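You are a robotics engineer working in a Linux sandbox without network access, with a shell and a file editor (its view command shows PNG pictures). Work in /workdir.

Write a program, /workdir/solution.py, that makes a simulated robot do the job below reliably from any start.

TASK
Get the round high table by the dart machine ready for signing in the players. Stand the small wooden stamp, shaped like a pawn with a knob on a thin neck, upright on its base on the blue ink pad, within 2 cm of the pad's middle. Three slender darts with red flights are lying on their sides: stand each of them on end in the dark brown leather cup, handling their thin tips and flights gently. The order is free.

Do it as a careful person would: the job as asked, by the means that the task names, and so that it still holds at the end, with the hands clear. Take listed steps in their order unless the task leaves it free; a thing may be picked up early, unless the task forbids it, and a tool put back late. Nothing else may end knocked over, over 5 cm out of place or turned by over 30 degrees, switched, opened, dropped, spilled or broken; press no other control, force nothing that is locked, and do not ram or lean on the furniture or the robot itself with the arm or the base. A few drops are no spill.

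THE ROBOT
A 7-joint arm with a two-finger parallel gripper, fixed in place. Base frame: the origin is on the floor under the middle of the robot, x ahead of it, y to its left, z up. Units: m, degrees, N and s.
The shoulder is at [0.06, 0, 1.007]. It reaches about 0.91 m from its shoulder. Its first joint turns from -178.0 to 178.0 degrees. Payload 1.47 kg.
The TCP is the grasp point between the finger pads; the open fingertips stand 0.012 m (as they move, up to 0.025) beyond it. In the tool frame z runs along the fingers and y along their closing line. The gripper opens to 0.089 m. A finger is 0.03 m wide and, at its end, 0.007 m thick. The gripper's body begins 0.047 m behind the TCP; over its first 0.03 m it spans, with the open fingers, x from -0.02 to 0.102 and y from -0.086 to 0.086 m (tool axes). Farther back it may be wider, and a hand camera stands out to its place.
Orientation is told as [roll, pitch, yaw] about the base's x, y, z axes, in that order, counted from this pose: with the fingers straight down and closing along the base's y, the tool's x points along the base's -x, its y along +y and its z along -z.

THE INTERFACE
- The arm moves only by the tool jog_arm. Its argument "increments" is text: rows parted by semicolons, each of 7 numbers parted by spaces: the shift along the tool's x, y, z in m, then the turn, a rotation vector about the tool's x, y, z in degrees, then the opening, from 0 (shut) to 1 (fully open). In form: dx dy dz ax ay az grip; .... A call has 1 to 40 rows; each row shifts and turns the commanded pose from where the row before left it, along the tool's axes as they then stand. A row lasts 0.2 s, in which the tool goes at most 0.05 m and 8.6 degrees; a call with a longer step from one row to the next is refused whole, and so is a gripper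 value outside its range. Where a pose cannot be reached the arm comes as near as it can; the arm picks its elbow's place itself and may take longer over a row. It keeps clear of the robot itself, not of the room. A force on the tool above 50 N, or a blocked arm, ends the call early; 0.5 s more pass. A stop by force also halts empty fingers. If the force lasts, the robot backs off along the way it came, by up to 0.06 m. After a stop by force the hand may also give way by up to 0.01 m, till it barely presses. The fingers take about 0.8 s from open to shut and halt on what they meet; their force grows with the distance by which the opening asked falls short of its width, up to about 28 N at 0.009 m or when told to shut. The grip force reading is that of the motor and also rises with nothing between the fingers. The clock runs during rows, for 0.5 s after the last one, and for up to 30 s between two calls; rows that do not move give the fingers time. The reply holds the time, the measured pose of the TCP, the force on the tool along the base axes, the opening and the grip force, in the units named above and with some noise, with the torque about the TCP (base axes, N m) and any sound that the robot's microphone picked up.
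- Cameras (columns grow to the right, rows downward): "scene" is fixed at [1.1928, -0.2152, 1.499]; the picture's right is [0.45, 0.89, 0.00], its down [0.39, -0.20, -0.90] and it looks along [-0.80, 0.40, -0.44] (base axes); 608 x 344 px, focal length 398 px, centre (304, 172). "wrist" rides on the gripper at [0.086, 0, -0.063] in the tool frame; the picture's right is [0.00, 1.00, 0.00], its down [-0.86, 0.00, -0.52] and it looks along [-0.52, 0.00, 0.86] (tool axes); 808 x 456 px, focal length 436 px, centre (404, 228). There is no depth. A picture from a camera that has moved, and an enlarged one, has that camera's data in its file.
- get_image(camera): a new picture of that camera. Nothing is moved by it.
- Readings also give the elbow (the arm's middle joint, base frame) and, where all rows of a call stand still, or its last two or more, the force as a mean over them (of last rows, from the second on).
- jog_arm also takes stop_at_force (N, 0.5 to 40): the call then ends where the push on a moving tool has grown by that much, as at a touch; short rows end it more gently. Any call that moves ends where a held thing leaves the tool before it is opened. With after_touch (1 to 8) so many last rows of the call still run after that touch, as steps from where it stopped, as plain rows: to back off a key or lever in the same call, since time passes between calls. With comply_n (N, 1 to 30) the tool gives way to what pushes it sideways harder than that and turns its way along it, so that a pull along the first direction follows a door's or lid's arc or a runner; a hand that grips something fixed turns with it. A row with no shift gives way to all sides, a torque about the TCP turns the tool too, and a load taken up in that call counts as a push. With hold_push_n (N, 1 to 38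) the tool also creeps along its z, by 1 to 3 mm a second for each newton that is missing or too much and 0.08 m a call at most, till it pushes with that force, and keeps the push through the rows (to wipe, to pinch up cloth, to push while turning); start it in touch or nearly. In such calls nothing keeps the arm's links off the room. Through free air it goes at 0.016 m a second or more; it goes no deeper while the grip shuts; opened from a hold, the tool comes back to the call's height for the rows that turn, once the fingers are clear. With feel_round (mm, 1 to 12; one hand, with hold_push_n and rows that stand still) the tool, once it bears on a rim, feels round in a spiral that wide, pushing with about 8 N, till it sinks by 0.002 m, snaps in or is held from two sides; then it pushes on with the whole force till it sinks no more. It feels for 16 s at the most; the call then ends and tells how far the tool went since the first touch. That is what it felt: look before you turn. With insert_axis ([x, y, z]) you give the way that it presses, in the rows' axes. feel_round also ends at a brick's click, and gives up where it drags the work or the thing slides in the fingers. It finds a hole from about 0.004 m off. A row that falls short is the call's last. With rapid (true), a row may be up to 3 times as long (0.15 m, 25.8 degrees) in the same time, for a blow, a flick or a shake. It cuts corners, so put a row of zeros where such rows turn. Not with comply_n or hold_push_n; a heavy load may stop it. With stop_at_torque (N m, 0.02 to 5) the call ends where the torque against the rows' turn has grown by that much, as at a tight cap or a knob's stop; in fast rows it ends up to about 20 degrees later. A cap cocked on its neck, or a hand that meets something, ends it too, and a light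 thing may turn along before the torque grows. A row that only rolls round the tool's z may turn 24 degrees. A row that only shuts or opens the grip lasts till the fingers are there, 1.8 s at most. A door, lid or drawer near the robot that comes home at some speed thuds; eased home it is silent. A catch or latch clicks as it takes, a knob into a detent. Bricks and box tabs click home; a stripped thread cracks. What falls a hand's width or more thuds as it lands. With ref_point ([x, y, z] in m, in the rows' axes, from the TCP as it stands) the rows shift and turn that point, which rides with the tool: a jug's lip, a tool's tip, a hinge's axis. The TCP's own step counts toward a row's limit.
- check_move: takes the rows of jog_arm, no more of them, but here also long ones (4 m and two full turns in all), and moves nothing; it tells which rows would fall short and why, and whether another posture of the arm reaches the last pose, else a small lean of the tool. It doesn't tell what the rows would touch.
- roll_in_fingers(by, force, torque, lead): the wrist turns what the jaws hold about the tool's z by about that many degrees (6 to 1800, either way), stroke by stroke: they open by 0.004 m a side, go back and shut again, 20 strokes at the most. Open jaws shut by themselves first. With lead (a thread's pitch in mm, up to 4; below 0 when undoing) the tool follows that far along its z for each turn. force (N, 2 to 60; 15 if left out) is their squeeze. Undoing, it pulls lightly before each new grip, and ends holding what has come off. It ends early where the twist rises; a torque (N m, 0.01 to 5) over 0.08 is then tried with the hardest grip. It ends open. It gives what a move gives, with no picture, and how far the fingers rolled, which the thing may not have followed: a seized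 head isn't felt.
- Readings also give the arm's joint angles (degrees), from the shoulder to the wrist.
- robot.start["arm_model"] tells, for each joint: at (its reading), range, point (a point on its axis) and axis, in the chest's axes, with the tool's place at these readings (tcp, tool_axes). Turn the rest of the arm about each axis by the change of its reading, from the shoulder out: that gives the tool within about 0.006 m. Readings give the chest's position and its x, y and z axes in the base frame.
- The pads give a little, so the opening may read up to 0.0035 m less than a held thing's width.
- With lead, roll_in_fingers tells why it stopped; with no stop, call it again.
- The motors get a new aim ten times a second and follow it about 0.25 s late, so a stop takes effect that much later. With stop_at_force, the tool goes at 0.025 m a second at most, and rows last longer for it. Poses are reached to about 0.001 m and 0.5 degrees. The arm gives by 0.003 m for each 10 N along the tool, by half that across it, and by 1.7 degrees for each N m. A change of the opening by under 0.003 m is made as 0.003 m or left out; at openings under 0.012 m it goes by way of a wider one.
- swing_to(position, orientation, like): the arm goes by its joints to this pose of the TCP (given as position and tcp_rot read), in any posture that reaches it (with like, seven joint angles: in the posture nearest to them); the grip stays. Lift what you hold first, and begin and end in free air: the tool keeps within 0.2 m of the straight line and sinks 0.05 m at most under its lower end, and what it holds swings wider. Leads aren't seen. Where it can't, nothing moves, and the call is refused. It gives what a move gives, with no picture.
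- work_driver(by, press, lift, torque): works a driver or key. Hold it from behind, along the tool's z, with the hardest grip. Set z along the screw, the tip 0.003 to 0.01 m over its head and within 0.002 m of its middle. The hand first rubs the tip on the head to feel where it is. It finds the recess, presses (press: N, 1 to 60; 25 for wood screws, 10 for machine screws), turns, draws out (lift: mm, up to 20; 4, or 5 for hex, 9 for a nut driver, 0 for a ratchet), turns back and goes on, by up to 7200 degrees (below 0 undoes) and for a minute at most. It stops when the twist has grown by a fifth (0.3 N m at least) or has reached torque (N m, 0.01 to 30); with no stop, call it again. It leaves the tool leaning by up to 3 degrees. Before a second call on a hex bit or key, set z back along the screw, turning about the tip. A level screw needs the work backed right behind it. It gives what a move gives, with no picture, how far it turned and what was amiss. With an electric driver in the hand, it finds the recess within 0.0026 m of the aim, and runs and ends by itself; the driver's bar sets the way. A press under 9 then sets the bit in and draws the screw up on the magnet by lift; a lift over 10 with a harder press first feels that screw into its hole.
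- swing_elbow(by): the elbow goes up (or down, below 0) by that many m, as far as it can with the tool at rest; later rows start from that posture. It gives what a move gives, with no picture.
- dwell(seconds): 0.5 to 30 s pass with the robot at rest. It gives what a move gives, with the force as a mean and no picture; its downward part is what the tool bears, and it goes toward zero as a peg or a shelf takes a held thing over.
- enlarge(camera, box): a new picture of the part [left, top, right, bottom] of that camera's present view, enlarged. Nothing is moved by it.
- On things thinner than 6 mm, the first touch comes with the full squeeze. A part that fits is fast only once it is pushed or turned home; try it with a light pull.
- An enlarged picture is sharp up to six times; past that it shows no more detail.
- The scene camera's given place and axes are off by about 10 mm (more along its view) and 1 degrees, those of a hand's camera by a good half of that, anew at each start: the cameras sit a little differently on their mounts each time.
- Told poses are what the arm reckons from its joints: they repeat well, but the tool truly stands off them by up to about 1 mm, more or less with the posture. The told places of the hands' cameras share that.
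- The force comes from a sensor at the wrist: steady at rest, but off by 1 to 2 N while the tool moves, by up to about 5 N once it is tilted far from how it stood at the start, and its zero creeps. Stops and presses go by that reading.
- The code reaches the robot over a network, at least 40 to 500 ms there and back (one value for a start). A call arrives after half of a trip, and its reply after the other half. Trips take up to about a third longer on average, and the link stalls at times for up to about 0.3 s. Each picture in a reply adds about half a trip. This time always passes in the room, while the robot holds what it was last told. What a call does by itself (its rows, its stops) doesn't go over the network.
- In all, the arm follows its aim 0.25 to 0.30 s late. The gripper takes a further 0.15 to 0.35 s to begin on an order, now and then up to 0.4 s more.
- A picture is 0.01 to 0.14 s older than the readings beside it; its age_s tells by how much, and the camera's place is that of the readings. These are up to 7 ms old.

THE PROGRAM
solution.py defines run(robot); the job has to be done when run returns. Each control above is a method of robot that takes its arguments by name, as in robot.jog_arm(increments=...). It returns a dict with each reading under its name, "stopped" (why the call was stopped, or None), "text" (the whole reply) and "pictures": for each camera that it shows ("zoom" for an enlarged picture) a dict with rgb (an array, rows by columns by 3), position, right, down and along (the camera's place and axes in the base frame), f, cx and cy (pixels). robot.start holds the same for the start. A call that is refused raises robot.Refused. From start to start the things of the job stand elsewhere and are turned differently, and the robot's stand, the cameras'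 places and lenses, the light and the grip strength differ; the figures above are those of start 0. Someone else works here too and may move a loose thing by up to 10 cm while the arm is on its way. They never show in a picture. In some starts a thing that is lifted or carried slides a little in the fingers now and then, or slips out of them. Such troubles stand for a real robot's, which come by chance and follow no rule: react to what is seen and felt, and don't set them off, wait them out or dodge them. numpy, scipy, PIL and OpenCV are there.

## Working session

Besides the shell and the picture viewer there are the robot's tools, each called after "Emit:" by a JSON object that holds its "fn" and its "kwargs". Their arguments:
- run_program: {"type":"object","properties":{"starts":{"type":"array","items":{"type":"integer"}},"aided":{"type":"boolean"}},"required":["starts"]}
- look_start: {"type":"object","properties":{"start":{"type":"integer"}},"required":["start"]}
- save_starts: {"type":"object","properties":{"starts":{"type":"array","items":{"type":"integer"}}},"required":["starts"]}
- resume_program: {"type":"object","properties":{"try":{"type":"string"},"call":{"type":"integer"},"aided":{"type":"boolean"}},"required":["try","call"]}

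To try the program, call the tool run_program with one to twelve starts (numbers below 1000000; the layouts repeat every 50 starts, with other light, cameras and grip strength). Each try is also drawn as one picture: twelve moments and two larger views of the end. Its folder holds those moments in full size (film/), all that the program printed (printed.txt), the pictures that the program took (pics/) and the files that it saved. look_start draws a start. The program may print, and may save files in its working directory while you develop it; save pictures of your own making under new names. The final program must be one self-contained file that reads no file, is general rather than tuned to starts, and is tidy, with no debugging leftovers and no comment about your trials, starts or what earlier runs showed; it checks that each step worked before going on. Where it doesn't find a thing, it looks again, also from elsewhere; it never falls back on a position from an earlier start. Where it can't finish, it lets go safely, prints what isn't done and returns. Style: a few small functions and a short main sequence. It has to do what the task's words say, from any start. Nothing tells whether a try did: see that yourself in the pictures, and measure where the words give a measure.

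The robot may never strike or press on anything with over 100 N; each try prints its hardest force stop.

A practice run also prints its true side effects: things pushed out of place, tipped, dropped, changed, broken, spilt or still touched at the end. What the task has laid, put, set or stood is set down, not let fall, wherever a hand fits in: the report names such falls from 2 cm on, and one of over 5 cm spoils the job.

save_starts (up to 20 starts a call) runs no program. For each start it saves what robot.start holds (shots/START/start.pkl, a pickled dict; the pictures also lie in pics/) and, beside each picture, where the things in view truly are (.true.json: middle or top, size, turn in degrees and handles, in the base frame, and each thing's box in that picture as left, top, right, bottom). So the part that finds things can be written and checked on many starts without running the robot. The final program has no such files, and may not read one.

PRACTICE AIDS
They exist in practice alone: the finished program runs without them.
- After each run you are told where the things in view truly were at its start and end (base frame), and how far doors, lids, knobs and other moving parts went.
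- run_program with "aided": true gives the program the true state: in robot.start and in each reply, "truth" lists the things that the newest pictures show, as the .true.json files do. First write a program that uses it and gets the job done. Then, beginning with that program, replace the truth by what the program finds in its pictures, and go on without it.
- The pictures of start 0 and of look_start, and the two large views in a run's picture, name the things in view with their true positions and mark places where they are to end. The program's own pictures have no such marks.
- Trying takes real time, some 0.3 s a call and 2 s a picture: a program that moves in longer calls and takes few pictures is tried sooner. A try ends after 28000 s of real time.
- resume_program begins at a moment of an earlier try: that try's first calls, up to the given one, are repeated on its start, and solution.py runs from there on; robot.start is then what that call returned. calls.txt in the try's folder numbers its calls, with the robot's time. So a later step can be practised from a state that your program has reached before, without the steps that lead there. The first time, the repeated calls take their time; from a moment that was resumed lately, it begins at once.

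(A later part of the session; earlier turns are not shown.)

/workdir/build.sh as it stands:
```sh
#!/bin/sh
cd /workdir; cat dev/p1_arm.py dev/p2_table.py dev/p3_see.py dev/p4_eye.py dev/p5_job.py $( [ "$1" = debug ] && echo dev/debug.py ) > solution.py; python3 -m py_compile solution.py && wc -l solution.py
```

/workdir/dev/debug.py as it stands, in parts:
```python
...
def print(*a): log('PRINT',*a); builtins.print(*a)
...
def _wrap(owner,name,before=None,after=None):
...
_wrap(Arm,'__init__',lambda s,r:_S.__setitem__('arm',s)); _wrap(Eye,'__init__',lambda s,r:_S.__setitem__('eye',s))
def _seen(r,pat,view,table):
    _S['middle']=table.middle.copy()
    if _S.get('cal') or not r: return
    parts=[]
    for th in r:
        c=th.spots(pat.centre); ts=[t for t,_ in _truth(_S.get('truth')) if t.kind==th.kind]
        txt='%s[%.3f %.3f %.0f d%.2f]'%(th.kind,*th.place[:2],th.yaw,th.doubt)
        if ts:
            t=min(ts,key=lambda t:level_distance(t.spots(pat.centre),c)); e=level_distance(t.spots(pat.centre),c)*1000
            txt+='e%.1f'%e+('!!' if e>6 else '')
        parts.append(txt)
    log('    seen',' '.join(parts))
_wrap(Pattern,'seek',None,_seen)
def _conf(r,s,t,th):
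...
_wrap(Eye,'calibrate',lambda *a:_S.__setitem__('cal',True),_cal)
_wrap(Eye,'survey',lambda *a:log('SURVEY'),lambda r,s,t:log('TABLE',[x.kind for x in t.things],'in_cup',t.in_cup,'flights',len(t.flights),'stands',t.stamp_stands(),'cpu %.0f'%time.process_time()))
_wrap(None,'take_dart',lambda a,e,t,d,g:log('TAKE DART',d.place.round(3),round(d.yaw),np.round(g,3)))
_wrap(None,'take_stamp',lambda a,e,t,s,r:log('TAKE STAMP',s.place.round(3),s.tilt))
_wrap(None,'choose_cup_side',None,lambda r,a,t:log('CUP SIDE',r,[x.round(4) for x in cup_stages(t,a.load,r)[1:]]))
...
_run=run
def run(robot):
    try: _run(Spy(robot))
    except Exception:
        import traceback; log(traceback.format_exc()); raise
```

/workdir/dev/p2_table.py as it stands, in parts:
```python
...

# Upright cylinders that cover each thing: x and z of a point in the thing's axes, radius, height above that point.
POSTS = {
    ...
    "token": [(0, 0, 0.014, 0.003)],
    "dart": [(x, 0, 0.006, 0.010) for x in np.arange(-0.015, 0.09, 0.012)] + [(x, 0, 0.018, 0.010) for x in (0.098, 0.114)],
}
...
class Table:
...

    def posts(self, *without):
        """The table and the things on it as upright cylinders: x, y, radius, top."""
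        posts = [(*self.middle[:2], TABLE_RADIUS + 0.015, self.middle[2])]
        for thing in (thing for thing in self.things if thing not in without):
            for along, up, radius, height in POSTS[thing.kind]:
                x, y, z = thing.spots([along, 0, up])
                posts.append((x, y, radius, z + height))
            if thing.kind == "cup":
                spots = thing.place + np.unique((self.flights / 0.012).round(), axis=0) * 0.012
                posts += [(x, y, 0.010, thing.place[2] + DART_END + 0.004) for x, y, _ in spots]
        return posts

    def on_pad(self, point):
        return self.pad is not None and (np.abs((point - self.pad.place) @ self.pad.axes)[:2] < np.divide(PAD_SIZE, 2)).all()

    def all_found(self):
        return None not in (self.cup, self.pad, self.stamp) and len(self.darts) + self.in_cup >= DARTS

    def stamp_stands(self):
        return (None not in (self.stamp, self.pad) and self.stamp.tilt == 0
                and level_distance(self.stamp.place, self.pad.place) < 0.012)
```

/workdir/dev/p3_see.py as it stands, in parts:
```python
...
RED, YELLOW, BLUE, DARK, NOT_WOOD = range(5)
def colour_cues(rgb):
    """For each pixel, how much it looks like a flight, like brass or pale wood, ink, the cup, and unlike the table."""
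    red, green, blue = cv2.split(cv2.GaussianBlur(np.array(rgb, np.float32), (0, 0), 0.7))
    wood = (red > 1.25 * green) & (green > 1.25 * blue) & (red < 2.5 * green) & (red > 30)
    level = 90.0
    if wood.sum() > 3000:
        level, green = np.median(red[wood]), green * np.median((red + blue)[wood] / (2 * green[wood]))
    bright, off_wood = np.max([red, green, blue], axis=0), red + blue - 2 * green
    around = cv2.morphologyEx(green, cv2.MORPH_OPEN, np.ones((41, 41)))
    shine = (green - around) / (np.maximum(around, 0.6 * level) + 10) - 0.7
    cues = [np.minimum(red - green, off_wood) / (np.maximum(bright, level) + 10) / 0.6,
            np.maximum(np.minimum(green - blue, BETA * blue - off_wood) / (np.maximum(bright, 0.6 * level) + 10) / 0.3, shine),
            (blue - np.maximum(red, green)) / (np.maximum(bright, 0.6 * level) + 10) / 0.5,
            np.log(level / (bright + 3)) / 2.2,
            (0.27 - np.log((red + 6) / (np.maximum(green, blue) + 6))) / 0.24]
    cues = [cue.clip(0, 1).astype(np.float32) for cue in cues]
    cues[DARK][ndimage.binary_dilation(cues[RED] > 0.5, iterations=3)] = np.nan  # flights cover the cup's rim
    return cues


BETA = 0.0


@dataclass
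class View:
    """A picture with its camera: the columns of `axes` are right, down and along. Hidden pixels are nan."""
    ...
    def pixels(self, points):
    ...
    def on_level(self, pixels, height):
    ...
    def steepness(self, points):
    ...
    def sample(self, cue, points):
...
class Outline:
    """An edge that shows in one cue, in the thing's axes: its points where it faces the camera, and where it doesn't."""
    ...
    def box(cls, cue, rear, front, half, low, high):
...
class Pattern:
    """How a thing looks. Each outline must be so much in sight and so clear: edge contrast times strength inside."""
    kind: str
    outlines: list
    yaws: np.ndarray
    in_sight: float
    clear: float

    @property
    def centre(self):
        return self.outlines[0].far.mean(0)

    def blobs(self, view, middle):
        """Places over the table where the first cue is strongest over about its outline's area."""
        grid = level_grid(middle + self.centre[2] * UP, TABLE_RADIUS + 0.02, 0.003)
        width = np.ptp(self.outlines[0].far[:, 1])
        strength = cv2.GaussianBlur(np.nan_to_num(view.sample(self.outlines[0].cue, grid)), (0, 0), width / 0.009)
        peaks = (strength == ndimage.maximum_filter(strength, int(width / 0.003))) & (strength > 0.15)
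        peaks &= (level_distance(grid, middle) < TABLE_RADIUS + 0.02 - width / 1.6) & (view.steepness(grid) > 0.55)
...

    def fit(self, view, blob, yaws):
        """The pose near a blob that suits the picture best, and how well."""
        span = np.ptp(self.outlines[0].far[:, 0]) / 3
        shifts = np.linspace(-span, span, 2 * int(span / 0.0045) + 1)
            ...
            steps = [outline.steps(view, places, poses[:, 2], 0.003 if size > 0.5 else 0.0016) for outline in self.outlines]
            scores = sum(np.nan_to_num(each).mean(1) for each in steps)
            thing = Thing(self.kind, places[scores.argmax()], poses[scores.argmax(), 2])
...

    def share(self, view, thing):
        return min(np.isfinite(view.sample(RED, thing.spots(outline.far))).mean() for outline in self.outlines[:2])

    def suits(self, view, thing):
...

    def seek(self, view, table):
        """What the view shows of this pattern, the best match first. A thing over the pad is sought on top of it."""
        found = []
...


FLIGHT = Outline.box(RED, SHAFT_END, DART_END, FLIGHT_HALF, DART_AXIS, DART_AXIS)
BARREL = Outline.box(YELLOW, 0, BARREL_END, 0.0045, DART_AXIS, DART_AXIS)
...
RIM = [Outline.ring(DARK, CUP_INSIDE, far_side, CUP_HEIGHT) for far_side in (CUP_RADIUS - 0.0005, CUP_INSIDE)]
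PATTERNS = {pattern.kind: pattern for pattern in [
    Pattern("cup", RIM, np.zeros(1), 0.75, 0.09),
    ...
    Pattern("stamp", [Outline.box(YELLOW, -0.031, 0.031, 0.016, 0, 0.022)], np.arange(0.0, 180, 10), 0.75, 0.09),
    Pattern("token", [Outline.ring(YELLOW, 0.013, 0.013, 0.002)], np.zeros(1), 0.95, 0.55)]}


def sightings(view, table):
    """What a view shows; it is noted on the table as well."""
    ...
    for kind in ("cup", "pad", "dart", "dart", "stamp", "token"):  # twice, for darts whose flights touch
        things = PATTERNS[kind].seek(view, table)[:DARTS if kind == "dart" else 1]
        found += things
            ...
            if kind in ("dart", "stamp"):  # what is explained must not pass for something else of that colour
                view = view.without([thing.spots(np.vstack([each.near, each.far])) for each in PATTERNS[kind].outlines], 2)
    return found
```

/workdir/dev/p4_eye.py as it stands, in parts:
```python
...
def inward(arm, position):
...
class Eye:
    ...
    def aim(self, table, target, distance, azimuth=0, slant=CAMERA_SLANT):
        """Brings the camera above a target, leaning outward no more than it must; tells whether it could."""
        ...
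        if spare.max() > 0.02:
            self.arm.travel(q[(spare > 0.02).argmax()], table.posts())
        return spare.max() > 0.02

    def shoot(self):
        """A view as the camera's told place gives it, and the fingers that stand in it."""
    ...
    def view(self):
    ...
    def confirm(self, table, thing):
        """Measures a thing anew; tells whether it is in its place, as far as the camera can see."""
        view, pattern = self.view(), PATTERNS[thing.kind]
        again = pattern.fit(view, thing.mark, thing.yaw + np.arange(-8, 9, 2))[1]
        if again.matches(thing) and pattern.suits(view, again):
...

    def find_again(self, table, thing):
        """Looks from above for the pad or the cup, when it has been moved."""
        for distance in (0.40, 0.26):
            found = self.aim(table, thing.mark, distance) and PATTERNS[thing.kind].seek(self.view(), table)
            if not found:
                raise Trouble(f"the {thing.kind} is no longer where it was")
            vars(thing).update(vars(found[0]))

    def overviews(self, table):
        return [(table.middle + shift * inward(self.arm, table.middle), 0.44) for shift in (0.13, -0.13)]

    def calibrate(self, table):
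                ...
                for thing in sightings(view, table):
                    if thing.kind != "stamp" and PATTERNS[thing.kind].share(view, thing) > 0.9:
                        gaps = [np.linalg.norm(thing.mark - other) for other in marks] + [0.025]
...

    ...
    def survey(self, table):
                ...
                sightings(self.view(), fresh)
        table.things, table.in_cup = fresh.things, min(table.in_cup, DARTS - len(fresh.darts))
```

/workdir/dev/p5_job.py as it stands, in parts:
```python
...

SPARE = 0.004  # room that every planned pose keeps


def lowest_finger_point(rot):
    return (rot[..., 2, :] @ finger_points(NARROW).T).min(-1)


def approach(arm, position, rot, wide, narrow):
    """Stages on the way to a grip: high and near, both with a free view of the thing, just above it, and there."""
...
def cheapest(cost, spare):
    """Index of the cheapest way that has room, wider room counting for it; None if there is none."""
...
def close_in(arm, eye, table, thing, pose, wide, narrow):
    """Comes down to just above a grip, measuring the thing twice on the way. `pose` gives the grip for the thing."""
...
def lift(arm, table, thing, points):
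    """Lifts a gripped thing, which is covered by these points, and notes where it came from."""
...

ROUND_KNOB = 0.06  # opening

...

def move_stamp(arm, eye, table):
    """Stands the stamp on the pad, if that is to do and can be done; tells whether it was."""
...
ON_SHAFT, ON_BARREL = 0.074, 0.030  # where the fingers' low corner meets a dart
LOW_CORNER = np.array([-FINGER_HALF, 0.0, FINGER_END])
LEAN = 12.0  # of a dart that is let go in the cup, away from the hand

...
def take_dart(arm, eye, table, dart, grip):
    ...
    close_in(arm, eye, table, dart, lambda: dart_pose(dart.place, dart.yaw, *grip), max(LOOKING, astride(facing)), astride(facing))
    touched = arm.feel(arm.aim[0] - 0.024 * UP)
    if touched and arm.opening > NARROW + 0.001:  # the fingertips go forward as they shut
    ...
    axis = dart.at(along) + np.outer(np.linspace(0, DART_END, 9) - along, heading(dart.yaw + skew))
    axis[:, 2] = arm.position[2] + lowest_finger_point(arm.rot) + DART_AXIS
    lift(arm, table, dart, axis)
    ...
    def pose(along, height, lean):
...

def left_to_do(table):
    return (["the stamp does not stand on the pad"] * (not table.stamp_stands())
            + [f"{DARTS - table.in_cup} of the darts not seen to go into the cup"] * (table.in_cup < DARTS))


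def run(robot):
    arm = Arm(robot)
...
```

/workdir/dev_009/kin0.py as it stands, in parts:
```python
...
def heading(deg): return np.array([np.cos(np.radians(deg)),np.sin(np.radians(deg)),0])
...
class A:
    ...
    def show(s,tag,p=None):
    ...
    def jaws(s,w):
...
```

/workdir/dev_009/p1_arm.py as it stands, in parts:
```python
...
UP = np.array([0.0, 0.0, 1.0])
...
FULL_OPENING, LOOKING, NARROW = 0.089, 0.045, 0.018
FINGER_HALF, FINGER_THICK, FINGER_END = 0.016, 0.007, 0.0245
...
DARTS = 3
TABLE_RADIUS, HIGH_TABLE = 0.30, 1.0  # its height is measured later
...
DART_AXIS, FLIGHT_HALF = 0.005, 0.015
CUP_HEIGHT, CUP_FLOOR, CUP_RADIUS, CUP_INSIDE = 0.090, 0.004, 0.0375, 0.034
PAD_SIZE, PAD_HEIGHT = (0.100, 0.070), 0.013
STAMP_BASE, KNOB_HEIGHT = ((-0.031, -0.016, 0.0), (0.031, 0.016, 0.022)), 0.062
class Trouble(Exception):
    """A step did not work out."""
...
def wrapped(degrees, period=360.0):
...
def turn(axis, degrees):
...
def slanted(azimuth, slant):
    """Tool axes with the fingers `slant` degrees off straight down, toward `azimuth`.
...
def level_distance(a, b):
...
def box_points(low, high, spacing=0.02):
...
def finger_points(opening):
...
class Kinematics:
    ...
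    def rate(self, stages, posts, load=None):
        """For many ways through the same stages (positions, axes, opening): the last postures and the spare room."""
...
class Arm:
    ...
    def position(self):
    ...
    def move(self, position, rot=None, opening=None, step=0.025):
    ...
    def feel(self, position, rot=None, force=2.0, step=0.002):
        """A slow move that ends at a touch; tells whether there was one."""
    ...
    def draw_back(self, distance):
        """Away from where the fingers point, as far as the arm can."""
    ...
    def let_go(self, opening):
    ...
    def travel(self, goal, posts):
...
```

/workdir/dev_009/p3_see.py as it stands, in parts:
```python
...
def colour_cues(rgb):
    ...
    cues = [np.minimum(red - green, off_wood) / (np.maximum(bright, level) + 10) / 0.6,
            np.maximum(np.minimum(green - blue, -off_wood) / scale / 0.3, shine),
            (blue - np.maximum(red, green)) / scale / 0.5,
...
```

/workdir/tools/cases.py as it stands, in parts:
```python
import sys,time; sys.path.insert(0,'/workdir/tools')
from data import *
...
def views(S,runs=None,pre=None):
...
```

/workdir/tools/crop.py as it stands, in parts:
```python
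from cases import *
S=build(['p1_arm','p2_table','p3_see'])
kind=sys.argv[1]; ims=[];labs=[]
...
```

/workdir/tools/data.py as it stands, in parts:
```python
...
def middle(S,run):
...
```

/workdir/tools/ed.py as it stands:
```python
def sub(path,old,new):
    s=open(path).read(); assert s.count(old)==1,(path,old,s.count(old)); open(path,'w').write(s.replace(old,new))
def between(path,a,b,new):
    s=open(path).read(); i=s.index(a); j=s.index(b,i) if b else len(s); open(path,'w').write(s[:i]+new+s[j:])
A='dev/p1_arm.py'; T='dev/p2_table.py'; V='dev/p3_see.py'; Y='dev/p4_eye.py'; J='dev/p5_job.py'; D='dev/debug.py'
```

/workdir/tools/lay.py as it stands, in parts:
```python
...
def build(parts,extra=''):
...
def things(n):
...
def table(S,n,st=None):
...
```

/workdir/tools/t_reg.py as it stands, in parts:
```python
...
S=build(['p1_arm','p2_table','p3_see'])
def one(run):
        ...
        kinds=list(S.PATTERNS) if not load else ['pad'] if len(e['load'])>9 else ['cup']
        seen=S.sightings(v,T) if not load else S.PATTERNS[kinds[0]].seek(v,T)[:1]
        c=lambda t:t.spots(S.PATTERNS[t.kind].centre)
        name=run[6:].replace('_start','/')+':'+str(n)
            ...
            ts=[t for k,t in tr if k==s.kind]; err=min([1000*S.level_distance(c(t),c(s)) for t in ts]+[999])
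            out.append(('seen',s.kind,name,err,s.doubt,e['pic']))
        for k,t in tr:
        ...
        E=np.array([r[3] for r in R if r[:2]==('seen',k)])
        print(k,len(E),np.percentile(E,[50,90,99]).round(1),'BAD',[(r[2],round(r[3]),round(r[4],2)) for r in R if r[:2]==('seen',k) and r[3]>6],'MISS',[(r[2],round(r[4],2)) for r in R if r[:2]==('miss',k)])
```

```bash
cd /workdir && cp -r dev dev_010 && python3 - <<'E'
import sys; sys.path.insert(0,'tools')
from ed import *
# ---- table
between(T,'# Upright cylinders that cover','@dataclass\nclass Table','''# Upright cylinders that cover each thing: x and y in the thing's axes, radius, height.
POSTS = {
    "cup": [(0, 0, CUP_RADIUS, CUP_HEIGHT)],
    "pad": [(x, 0, 0.043, PAD_HEIGHT) for x in (-0.025, 0.025)],
    "stamp": [(x, 0, 0.022, 0.022) for x in (-0.016, 0.016)] + [(0, 0, 0.016, 0.078)],
    "fallen stamp": [(x, y, 0.016, 0.032) for x, y in ((0.011, -0.02), (0.011, 0.02), (0.02, 0), (0.04, 0), (0.062, 0))],
    "token": [(0, 0, 0.014, 0.003)],
    "dart": [(x, 0, 0.006, 0.015) for x in np.arange(-0.015, 0.09, 0.012)] + [(x, 0, 0.018, 0.015) for x in (0.098, 0.114)],
}


@dataclass(eq=False)
class Thing:
    """`place` is the middle of its foot. For a lying dart or stamp it is under the heavy end, and `yaw` points to the other."""
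    shape: str
    place: np.ndarray
    yaw: float = 0.0
    doubt: float = np.inf  # grows with the distance and slant from which it was seen

    kind = property(lambda self: self.shape.split()[-1])
    axes = property(lambda self: turn(UP, self.yaw))
    mark = property(lambda self: self.spots(PATTERNS[self.shape].centre))  # the middle of the outline by which it is known

    def at(self, along):
        return self.place + np.multiply.outer(along, heading(self.yaw))

    def spots(self, points):
        return self.place + points @ self.axes.T

    def matches(self, other):
        crosswise = self.kind == "dart" and abs(wrapped(self.yaw - other.yaw)) > 15
        return self.kind == other.kind and not crosswise and level_distance(self.mark, other.mark) < 0.014


'''.replace("0.006, 0.015","0.006, 0.010").replace("0.018, 0.015","0.018, 0.010"))
between(T,'    def posts(self','            if thing.kind == "cup"','''    def posts(self, *without):
        """The table and the things on it as upright cylinders (x, y, radius, top), less these and the pad under them."""
        posts = [(*self.middle[:2], TABLE_RADIUS + 0.015, self.middle[2])]
        without += (self.pad,) * any(thing.place[2] > self.middle[2] + PAD_HEIGHT / 2 for thing in without)
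        for thing in (thing for thing in self.things if thing not in without):
            for along, aside, radius, height in POSTS[thing.shape]:
                x, y, top = thing.spots([along, aside, height])
                posts.append((x, y, radius, top))
''')
between(T,'    def on_pad(self','    def all_found','''    def on_pad(self, points):
        """Whether any of these points is over the pad."""
        return self.pad and (np.abs((points - self.pad.place) @ self.pad.axes)[:, :2] < np.divide(PAD_SIZE, 2)).all(1).any()

''')
between(T,'        return (None not in (self.stamp, self.pad)',None,'''        return (None not in (self.stamp, self.pad) and self.stamp.shape == "stamp"
                and level_distance(self.stamp.place, self.pad.place) < 0.014)
''')
# ---- seeing
sub(V,'BETA * blue - off_wood','-off_wood'); sub(V,'BETA = 0.0\n\n\n','')
sub(V,'''    kind: str
    outlines: list''','''    shape: str
    outlines: list''')
sub(V,'''    @property
    def centre(self):
        return self.outlines[0].far.mean(0)
''','''    centre = property(lambda self: self.outlines[0].far.mean(0))
    size = property(lambda self: np.ptp(self.outlines[0].far[:, :2], axis=0))
''')
sub(V,'width = np.ptp(self.outlines[0].far[:, 1])','width = self.size.min()')
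sub(V,'span = np.ptp(self.outlines[0].far[:, 0]) / 3','span = self.size.max() / 3')
between(V,'            scores = sum(np.nan_to_num(each)','    def share(self','''            scores = np.array([np.nan_to_num(each).mean(1) for each in steps])
            best = scores.sum(0).argmax()
            thing, poses = Thing(self.shape, places[best], poses[best, 2]), poses[best] + size * nudges
        thing.doubt = np.linalg.norm(view.position - blob) / (view.steepness(blob) * self.share(view, thing) + 1e-3) ** 2
        return scores[0, best], thing

''')
sub(V,'"""The pose near a blob that suits the picture best, and how well."""','"""How well the first outline suits the picture at the best pose near a blob, and the thing in that pose."""')
between(V,'    def seek(self','FLIGHT = ','''    def matches(self, view, table):
        """What the view shows of this pattern, with scores. A thing seen against the pad is sought on top of it."""
        for blob in self.blobs(view, table.middle):
            score, thing = self.fit(view, blob, self.yaws)
            centres = thing.spots(np.array([outline.far.mean(0) for outline in self.outlines[:2]]))
            raised = view.on_level(view.pixels(centres), centres[:, 2] + PAD_HEIGHT)
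            if thing.kind in ("stamp", "dart") and table.on_pad(raised):
                score, thing = self.fit(view, raised[0], self.yaws)
            if thing.doubt < 1.1 and level_distance(thing.place, table.middle) < TABLE_RADIUS and self.suits(view, thing):
                yield score, thing


''')
sub(V,'PATTERNS = {pattern.kind: pattern','''FALLEN = [Outline.box(YELLOW, 0.003, 0.022, 0.031, 0, 0.032), Outline.box(BLUE, 0, 0.003, 0.031, 0.032, 0.032)]
PATTERNS = {pattern.shape: pattern''')
sub(V,'''    Pattern("token"''','''    Pattern("fallen stamp", FALLEN, np.arange(0.0, 360, 8), 0.75, 0.05),
    Pattern("token"''')
sub(V,'def sightings(view, table):','''def seek(kind, view, table):
    """The things of this kind that a view shows, the best match first."""
    found = [pair for shape, pattern in PATTERNS.items() if shape.endswith(kind) for pair in pattern.matches(view, table)]
    return [thing for _, thing in sorted(found, key=lambda pair: -pair[0])]


def sightings(view, table):''')
sub(V,'PATTERNS[kind].seek(view, table)','seek(kind, view, table)')
sub(V,'for each in PATTERNS[kind].outlines], 2)','for each in PATTERNS[thing.shape].outlines], 2)')
# ---- eye
sub(Y,'''            self.arm.travel(q[(spare > 0.02).argmax()], table.posts())
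''','''            self.arm.travel(q[(spare > 0.02).argmax()], table.posts())
            if self.arm.load is None and self.arm.opening < FULL_OPENING:
                self.arm.jaws(FULL_OPENING)
''')
sub(Y,'PATTERNS[thing.kind]\n','PATTERNS[thing.shape]\n')
between(Y,'    def find_again','    def overviews','''    def find_again(self, table, thing):
        """Looks from above, past what the hand holds, for the pad or the cup when it has been moved."""
        for distance in (0.40, 0.26):
            target = thing.mark + 0.2 * distance * inward(self.arm, thing.mark)
            found = self.aim(table, target, distance) and seek(thing.kind, self.view(), table)
            if not found:
                raise Trouble(f"the {thing.kind} is no longer where it was")
            vars(thing).update(vars(found[0]))

''')
sub(Y,'PATTERNS[thing.kind].share','PATTERNS[thing.shape].share')
sub(Y,'table.things, table.in_cup = fresh.things, min(table.in_cup, DARTS - len(fresh.darts))','table.things = fresh.things')
# ---- job
sub(J,'''SPARE = 0.004  # room that every planned pose keeps


def lowest_finger_point(rot):
    return (rot[..., 2, :] @ finger_points(NARROW).T).min(-1)
''','''SPARE = 0.004  # room that every planned pose keeps
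LOW_CORNER = np.array([-FINGER_HALF, 0.0, FINGER_END])  # of the slanted fingers
''')
sub(J,'LOW_CORNER = np.array([-FINGER_HALF, 0.0, FINGER_END])\n','')
sub(J,'arm.position[2] + lowest_finger_point(arm.rot) + DART_AXIS','arm.position[2] + arm.rot[2] @ LOW_CORNER + DART_AXIS')
between(J,'ROUND_KNOB = ','def move_stamp','''ROUND_KNOB, OVER_PAD = 0.06, 0.035  # the opening; the height from which the stamp is lowered by feel


def stamp_pose(stamp):
    """The middle of the stamp's sole, and its axes: x along the base, z toward the knob."""
    if stamp.shape == "stamp":
        return stamp.place, stamp.axes
    return stamp.place + STAMP_BASE[1][1] * UP, turn(UP, stamp.yaw + 90) @ turn(heading(0), 90)


def knob_pose(stamp, rot):
    """Poses with the knob well between the fingers, which stay above what the stamp rests on."""
    sole, axes = stamp_pose(stamp)
    knob, corner = sole + KNOB_HEIGHT * axes[:, 2], rot @ LOW_CORNER
    toward_corner = np.maximum(-0.2, 1 + (knob[2] - stamp.place[2] - 0.003) / corner[..., 2:])
    return knob - toward_corner * corner, rot


def pad_ways(arm, table, stamp, position, rot):
    """For a stamp taken in this pose: the ways to stand it on the pad, their postures with the pad in view, the cheapest."""
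    askew, (sole, axes) = np.arange(0, 360, 15.0), stamp_pose(stamp)
    load = (sole + box_points(*STAMP_BASE) @ axes.T - position) @ rot
    motion = turn(UP, table.pad.yaw + askew) @ axes.T
    goal, rot = table.pad.place + PAD_HEIGHT * UP + motion @ (position - sole), motion @ rot
    above = goal + OVER_PAD * UP
    spots = goal, goal - 0.05 * rot[..., 2], above, above - 0.04 * rot[..., 0] * [1, 1, 0]
    q, spare = arm.model.rate([(spot, rot, ROUND_KNOB) for spot in spots], table.posts(stamp, table.pad), load)
    return above, q, cheapest(0.3 * np.abs(wrapped(askew, 180)) + 8 * np.abs(q - arm.posture).sum(1), spare)


def knob_grip(arm, table):
    """Tool axes in which the knob can be taken and the stamp then stood on the pad."""
    stamp, neck = table.stamp, stamp_pose(table.stamp)[1][:, 2]
    azimuth, slant = np.array(list(product(stamp.yaw + np.arange(0.0, 360, 15), (0.0, 15, 30, 45, 55)))).T
    rot = slanted(azimuth, slant)
    q, spare = arm.model.rate(approach(arm, *knob_pose(stamp, rot), FULL_OPENING, ROUND_KNOB), table.posts(stamp))
    askew = np.abs(rot[:, :, 1] @ neck)
    spare[askew > 0.3] = -1  # a finger would meet the neck
    cost = 0.3 * np.abs(slant - 15) + 4 * np.abs(q[:, 6]) + 40 * (rot[:, :, 2] @ neck > -0.6) + 60 * askew
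    while (best := cheapest(cost, spare)) is not None:
        if pad_ways(arm, table, stamp, *knob_pose(stamp, rot[best]))[2] is not None:
            return rot[best]
        spare[best] = -1
    return None


def take_stamp(arm, eye, table, stamp, rot):
    close_in(arm, eye, table, stamp, lambda: knob_pose(stamp, rot), FULL_OPENING, ROUND_KNOB)
    arm.feel(*knob_pose(stamp, rot))
    if not 0.02 < arm.jaws(0.0) < 0.034:
        arm.jaws(ROUND_KNOB)
        raise Trouble("the fingers missed the stamp's knob")
    sole, axes = stamp_pose(stamp)
    lift(arm, table, stamp, sole + box_points(*STAMP_BASE) @ axes.T)


def set_stamp_on_pad(arm, eye, table, stamp):
    pad = table.pad
    for _ in range(3):
        place, (above, q, best) = pad.place, pad_ways(arm, table, stamp, *arm.taken[1:])
        if best is None:
            raise Trouble("the pad is out of reach")
        arm.travel(q[best], table.posts())
        if eye.confirm(table, pad):
            break
        eye.find_again(table, pad)
    else:
        raise Trouble("the pad does not stay in one place")
    arm.move(above[best] + pad.place - place, step=0.012)
    if not arm.feel(arm.aim[0] - (OVER_PAD + 0.018) * UP, force=2.5):
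        raise Trouble("the stamp met no pad")
    arm.let_go(ROUND_KNOB)
    table.things.append(Thing("stamp", pad.place + PAD_HEIGHT * UP, pad.yaw))
    arm.draw_back(0.05)


''')
sub(J,'touched = arm.feel(arm.aim[0] - 0.024 * UP)','touched = arm.feel(arm.aim[0] - 0.032 * UP)')
between(J,'def left_to_do','def run(robot)','''def left_to_do(table):
    darts = max(DARTS - table.in_cup, len(table.darts))
    return ["the stamp does not stand on the pad"] * (not table.stamp_stands()) + [f"{darts} of the darts not in the cup"] * (darts > 0)


''')
# ---- debug
sub(D,"def _seen(r,pat,view,table):","def _seen(r,kind,view,table):")
sub(D,"c=th.spots(pat.centre);","c=th.mark;")
sub(D,"'%s[%.3f %.3f %.0f d%.2f]'%(th.kind,","'%s[%.3f %.3f %.0f d%.2f]'%(th.shape,")
sub(D,"t=min(ts,key=lambda t:level_distance(t.spots(pat.centre),c)); e=level_distance(t.spots(pat.centre),c)*1000","t=min(ts,key=lambda t:level_distance(t.mark,c)); e=level_distance(t.mark,c)*1000")
sub(D,"_wrap(Pattern,'seek',None,_seen)","_wrap(None,'seek',None,_seen)")
sub(D,"s.place.round(3),s.tilt)","s.place.round(3),s.shape,r[:,2].round(2))")
sub(D,"[x.kind for x in t.things]","[x.shape for x in t.things]")
sub('tools/t_reg.py',"S.PATTERNS[kinds[0]].seek(v,T)[:1]","S.seek(kinds[0],v,T)[:1]")
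sub('tools/t_reg.py',"c=lambda t:t.spots(S.PATTERNS[t.kind].centre)","c=lambda t:t.mark")
sub('tools/t_reg.py',"out.append(('seen',s.kind,","out.append(('seen',s.shape,")
sub('tools/t_reg.py',"np.percentile(E,[50,90,99]).round(1)","np.percentile(E,[50,90,99]).round(1) if len(E) else ''")
sub('tools/show.py',"S.PATTERNS[t.kind]","S.PATTERNS[t.shape]")
E
./build.sh debug && time python3 tools/t_reg.py 2>&1 | cut -c1-1500
```

```text
1144 solution.py
Still running in the background as job /tmp/bash_jobs.1000/52faa42a9377 (pid 5022).
```

```bash
cat /tmp/bash_jobs.1000/52faa42a9377/stdout /tmp/bash_jobs.1000/52faa42a9377/stderr
```

```text
1144 solution.py
cup 484 [1.5 3.1 8.9] BAD [('10/50:43', 8, np.float64(0.43)), ('10/53:39', 9, np.float64(0.45)), ('10/53:54', 9, np.float64(0.45)), ('10/53:64', 9, np.float64(0.45)), ('10/53:70', 9, np.float64(0.45)), ('10/53:85', 9, np.float64(0.45)), ('10/53:135', 8, np.float64(0.45)), ('10/53:155', 9, np.float64(0.42)), ('10/53:167', 8, np.float64(0.42)), ('10/53:183', 9, np.float64(0.42)), ('10/53:201', 9, np.float64(0.4)), ('10/53:219', 9, np.float64(0.42)), ('10/62:21', 7, np.float64(0.43))] MISS [('09/2:65', np.float64(0.44)), ('10/50:38', np.float64(0.73)), ('10/53:120', np.float64(0.26)), ('10/53:150', np.float64(0.3)), ('10/53:200', np.float64(0.3)), ('10/53:218', np.float64(0.31)), ('10/62:25', np.float64(0.37))]
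pad 629 [1.4 2.7 5.7] BAD [('07/10:32', 6, np.float64(0.66)), ('07/32:24', 8, np.float64(0.66)), ('10/50:59', 60, np.float64(0.92)), ('10/53:178', 21, np.float64(0.83)), ('10/55:58', 6, np.float64(0.4)), ('10/55:93', 6, np.float64(0.39))] MISS [('10/50:41', np.float64(0.53)), ('10/50:91', np.float64(0.53)), ('10/53:18', np.float64(0.22)), ('10/53:24', np.float64(0.22)), ('10/53:30', np.float64(0.22)), ('10/53:36', np.float64(0.22))]
dart 1029 [1.4 3.  5.1] BAD [('07/0:18', 6, np.float64(0.68)), ('09/14:23', 15, np.float64(0.41)), ('10/55:18', 18, np.float64(0.18)), ('10/62:37', 8, np.float64(0.56))] MISS [('07/32:16', np.float64(0.88)), ('08/13:1', np.float64(0.72)), ('08/13:2', np.float64(0.47)), ('08/13:3', np.float64(0.35)), ('08/13:4', np.float64(0.34)), ('08/8:1', np.float64(0.45)), ('10/55:4', np.float64(0.3)), ('10/55:18', np.float64(0.17)), ('10/59:0', np.float64(0.81)), ('10/59:3', np.float64(0.59)), ('10/59:5', np.float64(0.76)), ('10/59:12', np.float64(0.76)), ('10/59:19', np.float64(0.76)), ('10/59:20', np.float64(0.61)), ('10/59:22', np.float64(0.45)), ('10/59:24', np.float64(0.49)), ('10/59:30', np.float64(0.32)), ('10/59:37', np.float64(0.48)), ('10/59:38', np.float64(0.76)), ('10/59:39', np.float64(0.6)), ('10/59:41', np.float64(0.45)), ('10/59:42', np.float64(0.45)), ('10/59:54', np.float64(0.48)), ('10/60:52', np.float64(0.29)), ('10/67:17', np.float64(0.62)), ('10/81:4', np.float64(0.31)), ('10/81:51', np.float64(0.29)), ('10/81:57', np.float64(0.31)), ('10/81:63', np.float64(0.31)), ('10/82:32', np.float64(0.86))]
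stamp 544 [  1.9   8.7 251.1] BAD [('07/0:1', 283, np.float64(0.57)), ('07/32:28', 6, np.float64(0.55)), ('08/8:1', 133, np.float64(0.4)), ('09/2:28', 9, np.float64(1.04)), ('10/50:1', 281, np.float64(0.56)), ('10/50:6', 281, np.float64(0.59)), ('10/50:15', 6, np.float64(0.63)), ('10/50:21', 252, np.float64(0.56)), ('10/50:23', 7, np.float64(0.63)), ('10/50:36', 20, np.float64(0.92)), ('10/50:41', 6, np.float64(0.52)), ('10/50:43', 7, np.float64(0.63)), ('10/50:51', 25, np.float64(0.92)), ('10/50:58', 256, np.float64(0.63)), ('10/50:60', 7, np.float64(0.63)), ('10/50:71', 19, np.float64(0.92)), ('10/50:78', 6, np.float64(0.63)), ('10/50:86', 21, np.float64(0.92)), ('10/50:90', 6, np.float64(0.56)), ('10/50:91', 6, np.float64(0.52)), ('10/50:93', 7, np.float64(0.63)), ('10/50:101', 19, np.float64(0.92)), ('10/50:103', 23, np.float64(0.81)), ('10/50:110', 7, np.float64(0.63)), ('10/50:118', 21, np.float64(0.92)), ('10/50:123', 7, np.float64(0.63)), ('10/50:131', 20, np.float64(0.92)), ('10/53:47', 21, np.float64(0.32)), ('10/53:54', 19, np.float64(0.52)), ('10/53:62', 21, np.float64(0.32)), ('10/53:74', 18, np.float64(0.45)), ('10/53:93', 21, np.float64(0.32)), ('10/53:106', 18, np.float64(0.51)), ('10/53:111', 21, np.float64(0.32)), ('10/53:124', 18, np.float64(0.52)), ('10/53:128', 21, np.float64(0.32)), ('10/53:139', 18, np.float64(0.45)), ('10/53:143', 21, np.float64(0.32)), ('10/53:150', 19, np.float64(0.5)), ('10/53:154', 18, np.float64(0.45)), ('10/53:155', 19, np.float6
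fallen stamp 75 [23.  25.4 25.7] BAD [('07/10:23', 16, np.float64(0.96)), ('07/10:32', 19, np.float64(0.72)), ('10/53:37', 24, np.float64(0.46)), ('10/53:39', 23, np.float64(0.46)), ('10/53:43', 23, np.float64(0.46)), ('10/53:48', 22, np.float64(0.44)), ('10/53:52', 24, np.float64(0.46)), ('10/53:57', 26, np.float64(0.28)), ('10/53:58', 23, np.float64(0.46)), ('10/53:63', 22, np.float64(0.44)), ('10/53:64', 23, np.float64(0.46)), ('10/53:68', 24, np.float64(0.46)), ('10/53:70', 23, np.float64(0.45)), ('10/53:78', 24, np.float64(0.31)), ('10/53:79', 22, np.float64(0.44)), ('10/53:81', 24, np.float64(0.61)), ('10/53:83', 24, np.float64(0.44)), ('10/53:85', 23, np.float64(0.53)), ('10/53:89', 23, np.float64(0.38)), ('10/53:94', 22, np.float64(0.44)), ('10/53:96', 24, np.float64(0.64)), ('10/53:100', 24, np.float64(0.44)), ('10/53:102', 23, np.float64(0.45)), ('10/53:105', 25, np.float64(0.27)), ('10/53:107', 23, np.float64(0.52)), ('10/53:112', 22, np.float64(0.48)), ('10/53:118', 24, np.float64(0.44)), ('10/53:120', 23, np.float64(0.45)), ('10/53:123', 26, np.float64(0.28)), ('10/53:129', 22, np.float64(0.44)), ('10/53:133', 24, np.float64(0.46)), ('10/53:135', 23, np.float64(0.45)), ('10/53:138', 26, np.float64(0.28)), ('10/53:144', 22, np.float64(0.48)), ('10/53:146', 25, np.float64(0.74)), ('10/53:148', 24, np.float64(0.44)), ('10/53:153', 25, np.float64(0.28)), ('10/53:158', 22, np.float64(0.57)), ('10/53:161', 23, np.float64(0.44)), ('10/53:165', 24, np.float64(0.46)), ('1
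token 507 [  1.4   3.  999. ] BAD [('07/10:5', 398, np.float64(0.47)), ('09/14:49', 999, np.float64(0.65)), ('10/55:5', 999, np.float64(0.7)), ('10/55:12', 999, np.float64(0.7)), ('10/55:19', 999, np.float64(0.7)), ('10/55:33', 999, np.float64(0.7)), ('10/55:41', 999, np.float64(0.7)), ('10/55:47', 999, np.float64(0.7)), ('10/55:53', 999, np.float64(0.7)), ('10/55:71', 999, np.float64(0.7)), ('10/55:89', 999, np.float64(0.7)), ('10/55:103', 999, np.float64(0.7)), ('10/60:12', 209, np.float64(0.38)), ('10/81:0', 999, np.float64(0.74))] MISS [('07/1:1', np.float64(0.54)), ('07/1:3', np.float64(0.54)), ('07/1:8', np.float64(0.55)), ('07/1:13', np.float64(0.52)), ('07/1:16', np.float64(0.54)), ('07/1:17', np.float64(0.54)), ('08/11:1', np.float64(0.55)), ('10/51:1', np.float64(0.58)), ('10/51:2', np.float64(0.65)), ('10/51:3', np.float64(0.69)), ('10/51:6', np.float64(0.55)), ('10/51:13', np.float64(0.55)), ('10/51:17', np.float64(0.53)), ('10/51:18', np.float64(0.44))]

real	14m15.110s
user	26m5.689s
sys	1m5.450s
```

```bash
cd /workdir && python3 - <<'E'
import pickle,numpy as np
R=pickle.load(open('/tmp/reg.pkl','rb'))
f=lambda r:not(r[2].startswith('10/53') and int(r[2].split(':')[1])>36)
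for k in('stamp','fallen stamp'):
    print(k,[(r[2],round(r[3]),float(round(r[4],2))) for r in R if r[:2]==('seen',k) and r[3]>(8 if k=='stamp' else 0) and f(r)])
print('miss',[(r[2],float(round(r[4],2))) for r in R if r[:2]==('miss','stamp') and f(r)])
print('53 upright:',[(r[2][6:],float(round(r[4],2))) for r in R if r[:2]==('seen','stamp') and not f(r)])
E
python3 tools/show.py 10/50:36 10/50:6 10/59:22 10/59:30 08/13:3 10/81:57 10/53:47 10/53:39 10/53:18
```

```text
stamp [('07/0:1', 283, 0.57), ('08/8:1', 133, 0.4), ('09/2:28', 9, 1.04), ('10/50:1', 281, 0.56), ('10/50:6', 281, 0.59), ('10/50:21', 252, 0.56), ('10/50:36', 20, 0.92), ('10/50:51', 25, 0.92), ('10/50:58', 256, 0.63), ('10/50:71', 19, 0.92), ('10/50:86', 21, 0.92), ('10/50:101', 19, 0.92), ('10/50:103', 23, 0.81), ('10/50:118', 21, 0.92), ('10/50:131', 20, 0.92), ('10/55:4', 234, 0.29), ('10/59:16', 9, 0.48), ('10/59:29', 9, 0.45), ('10/59:36', 9, 0.48), ('10/59:41', 250, 0.9), ('10/59:47', 9, 0.45), ('10/59:53', 9, 0.48), ('10/60:52', 215, 0.26), ('10/62:30', 20, 0.39), ('10/67:3', 11, 0.44), ('10/67:69', 10, 0.59), ('10/81:4', 295, 0.44), ('10/81:33', 163, 0.45), ('10/81:51', 162, 0.25)]
fallen stamp [('07/10:23', 16, 0.96), ('07/10:32', 19, 0.72), ('10/60:30', 17, 0.95), ('10/60:36', 18, 1.03), ('10/60:45', 18, 0.88), ('10/60:51', 17, 0.73), ('10/60:57', 18, 0.8), ('10/60:72', 18, 0.73)]
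miss [('08/8:5', 0.62), ('10/62:63', 0.52), ('10/81:53', 0.66)]
53 upright: [('47', 0.32), ('54', 0.52), ('62', 0.32), ('74', 0.45), ('93', 0.32), ('106', 0.51), ('111', 0.32), ('124', 0.52), ('128', 0.32), ('139', 0.45), ('143', 0.32), ('150', 0.5), ('154', 0.45), ('155', 0.52), ('160', 0.32), ('171', 0.41), ('183', 0.49), ('187', 0.45), ('192', 0.32), ('205', 0.45), ('211', 0.32), ('218', 0.5), ('224', 0.46), ('230', 0.32), ('243', 0.45), ('248', 0.32), ('250', 0.52), ('258', 0.5)]
```

View /workdir/view/m.png

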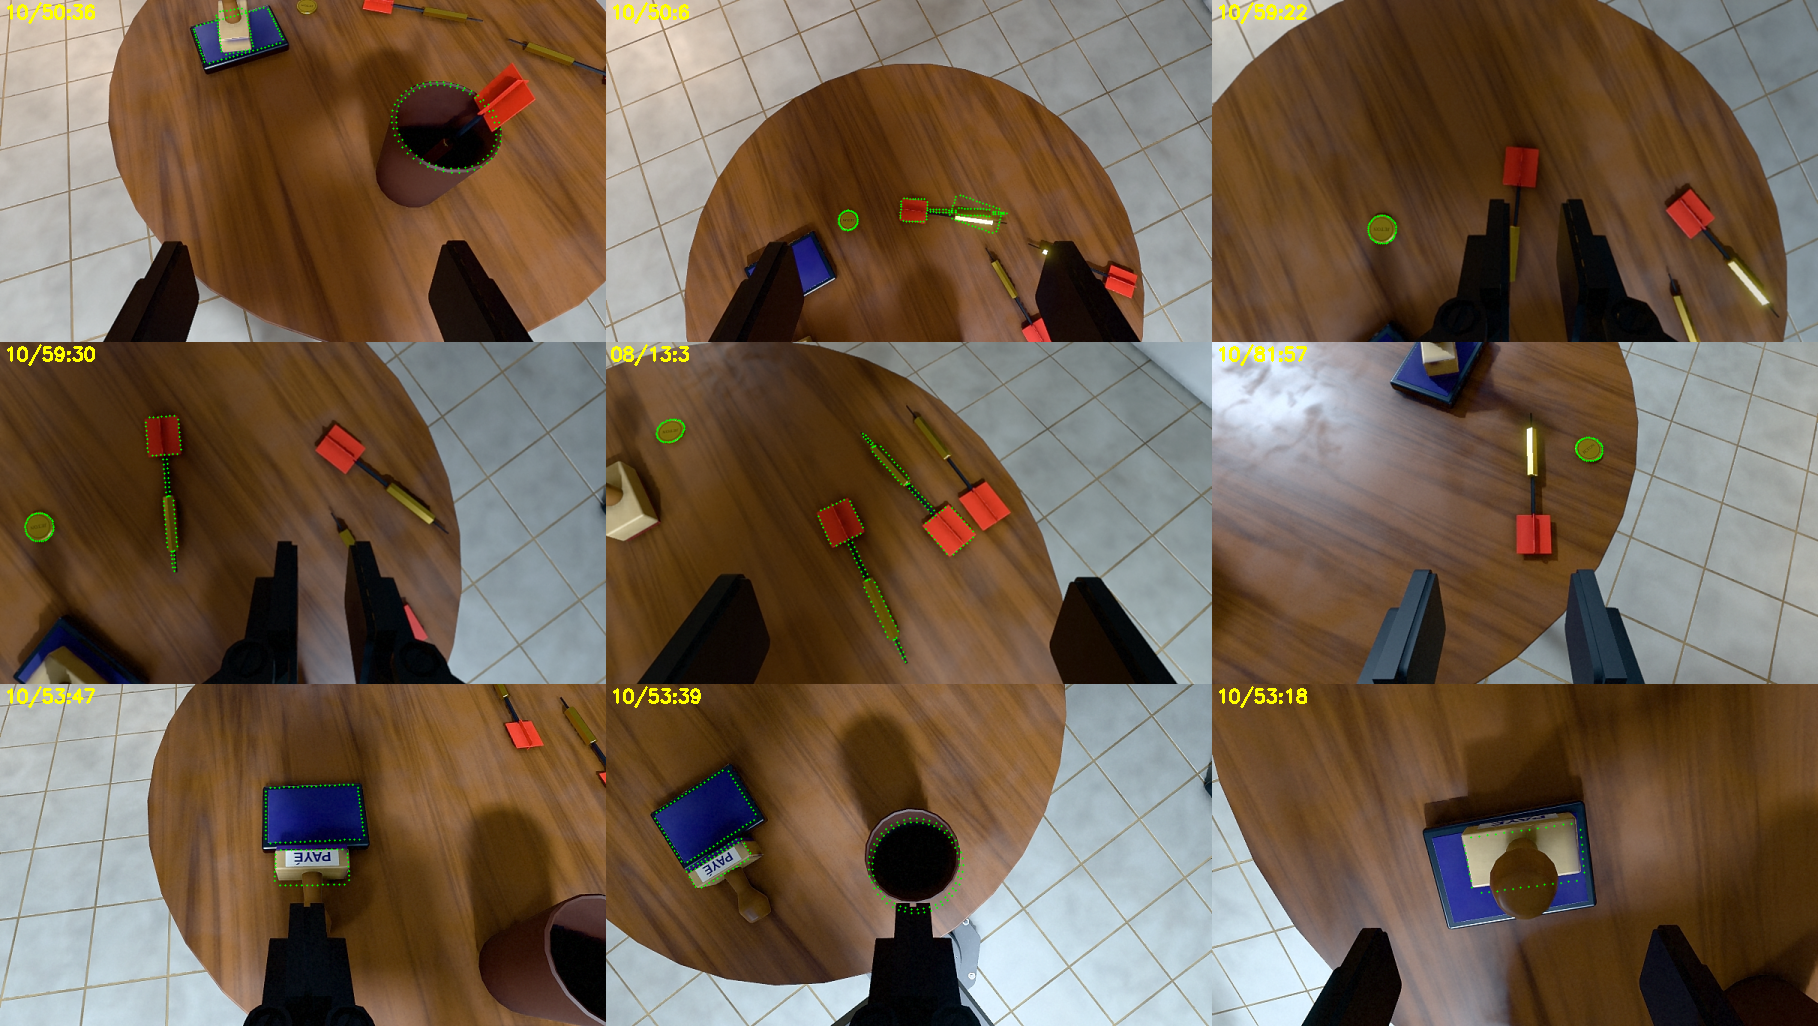

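```bash
cd /workdir && cat > /tmp/prof.py <<'E'
import sys; sys.path.insert(0,'/workdir/tools')
from cases import *
S=build(['p1_arm','p2_table','p3_see'])
np.set_printoptions(linewidth=200)
for a in ['10/81:57','10/50:6','10/60:52','10/55:4']:
    r,n=a.split(':'); r='runs/0'+r.replace('/','_start')
    for run,n,e,p,v,tr,mid in views(S,[r],lambda _,k,e:k==int(n)):
        best=None
        for k,t in tr:
            if k!='dart': continue
            g=t.spots(np.array([[[0.025,y,0.007] for y in np.arange(-0.032,0.0321,0.002)]]))
            rgb=cv2.remap(p['rgb'],v.pixels(g).astype(np.float32),None,1)[0]
            if best is None or rgb[:,1].max()>best[0][:,1].max(): best=rgb,v.sample(1,g)[0],np.linalg.norm(np.diff(v.pixels(g)[0],axis=0),axis=1).mean()
        print(a,'px per step',best[2].round(1)); print(best[0].T.astype(int)); print((best[1]*100).astype(int))
E
python3 /tmp/prof.py
```

```text
10/81:57 px per step 2.8
[[ 75  76  75  73  68  60  56  59  64  72  73  75  85 111 255 255 218 133  80  52  47  45  64  75  71  73  72  75  74  77  73  72  72]
 [ 49  49  47  47  44  38  36  38  42  50  52  56  68  99 255 255 209 104  59  40  33  30  44  50  47  49  47  49  47  49  46  48  46]
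 [ 34  36  34  30  27  20  19  19  22  27  24  23  23  36 215 223 143  12   6   2   4   5  21  31  29  33  29  29  28  29  28  29  29]]
[  0   0   0   0   0   2   9  13  18  35  56  83 100 100 100 100 100 100 100 100 100  79  34   8   3   0   0   1   1   0   0   0   0]
10/50:6 px per step 2.0
[[ 95 106 109 112 107 104 104  98  89  78  61  65  73  85 123 129 255 255 118 124 114 109 112 115 112 113 114 116 117 113 112 110 110]
 [ 57  67  68  71  66  63  65  62  55  53  42  49  57  68 100 115 255 255 101  97  85  77  76  76  72  72  71  72  73  71  70  68  68]
 [ 30  38  37  40  34  33  35  31  24  17   4   4   2   1  16  67 235 236  60  32  27  27  33  38  36  36  36  39  42  41  43  41  41]]
[  3  14  15  16  16  15  20  27  39  83 100 100 100 100 100 100 100 100  99 100 100  95  65  44  32  28  23  14  11  10   4   0   0]
10/60:52 px per step 3.3
[[ 91  90  93  91  89  89  88  91  91  90  93  92  99 118 255 255 255 182 178  65  52  52  53  80  88  90  90  92  90  95  93  94  86]
 [ 58  58  61  57  57  58  58  62  62  60  65  67  76  96 254 254 254 157 153  53  39  39  34  49  57  56  58  59  56  57  59  60  54]
 [ 28  28  30  28  25  25  26  29  26  24  23  15  15  27 224 227 220  57  63   1   0   2   1  15  21  20  22  23  19  23  24  28  24]]
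[  7  10  15   8  16  20  23  32  36  40  65  96 100 100 100 100 100 100 100 100 100 100  87  30  27  18  28  20  26   9  16   9   8]
10/55:4 px per step 3.3
[[ 71  67  63  62  68  65  65  62  62  55  40  42  46  50  59  95 119 254 255 134 101  90  86  86  83  87  82  86  94  81  86  85  87]
 [ 43  39  34  37  42  40  40  39  36  33  25  28  33  38  48  81 108 253 254 122  79  68  58  56  55  56  51  54  58  48  52  53  54]
 [ 19  17  14  16  20  17  18  15  13   8   2   1   1   0   0   5  55 229 228  80  19  19  21  22  22  25  19  23  28  19  25  26  30]]
[ 11   3   0   7  16  15  12  30  19  48  77 100 100 100 100 100 100 100 100 100 100 100  73  46  43  35  29  24  15  14  10   8   2]
```

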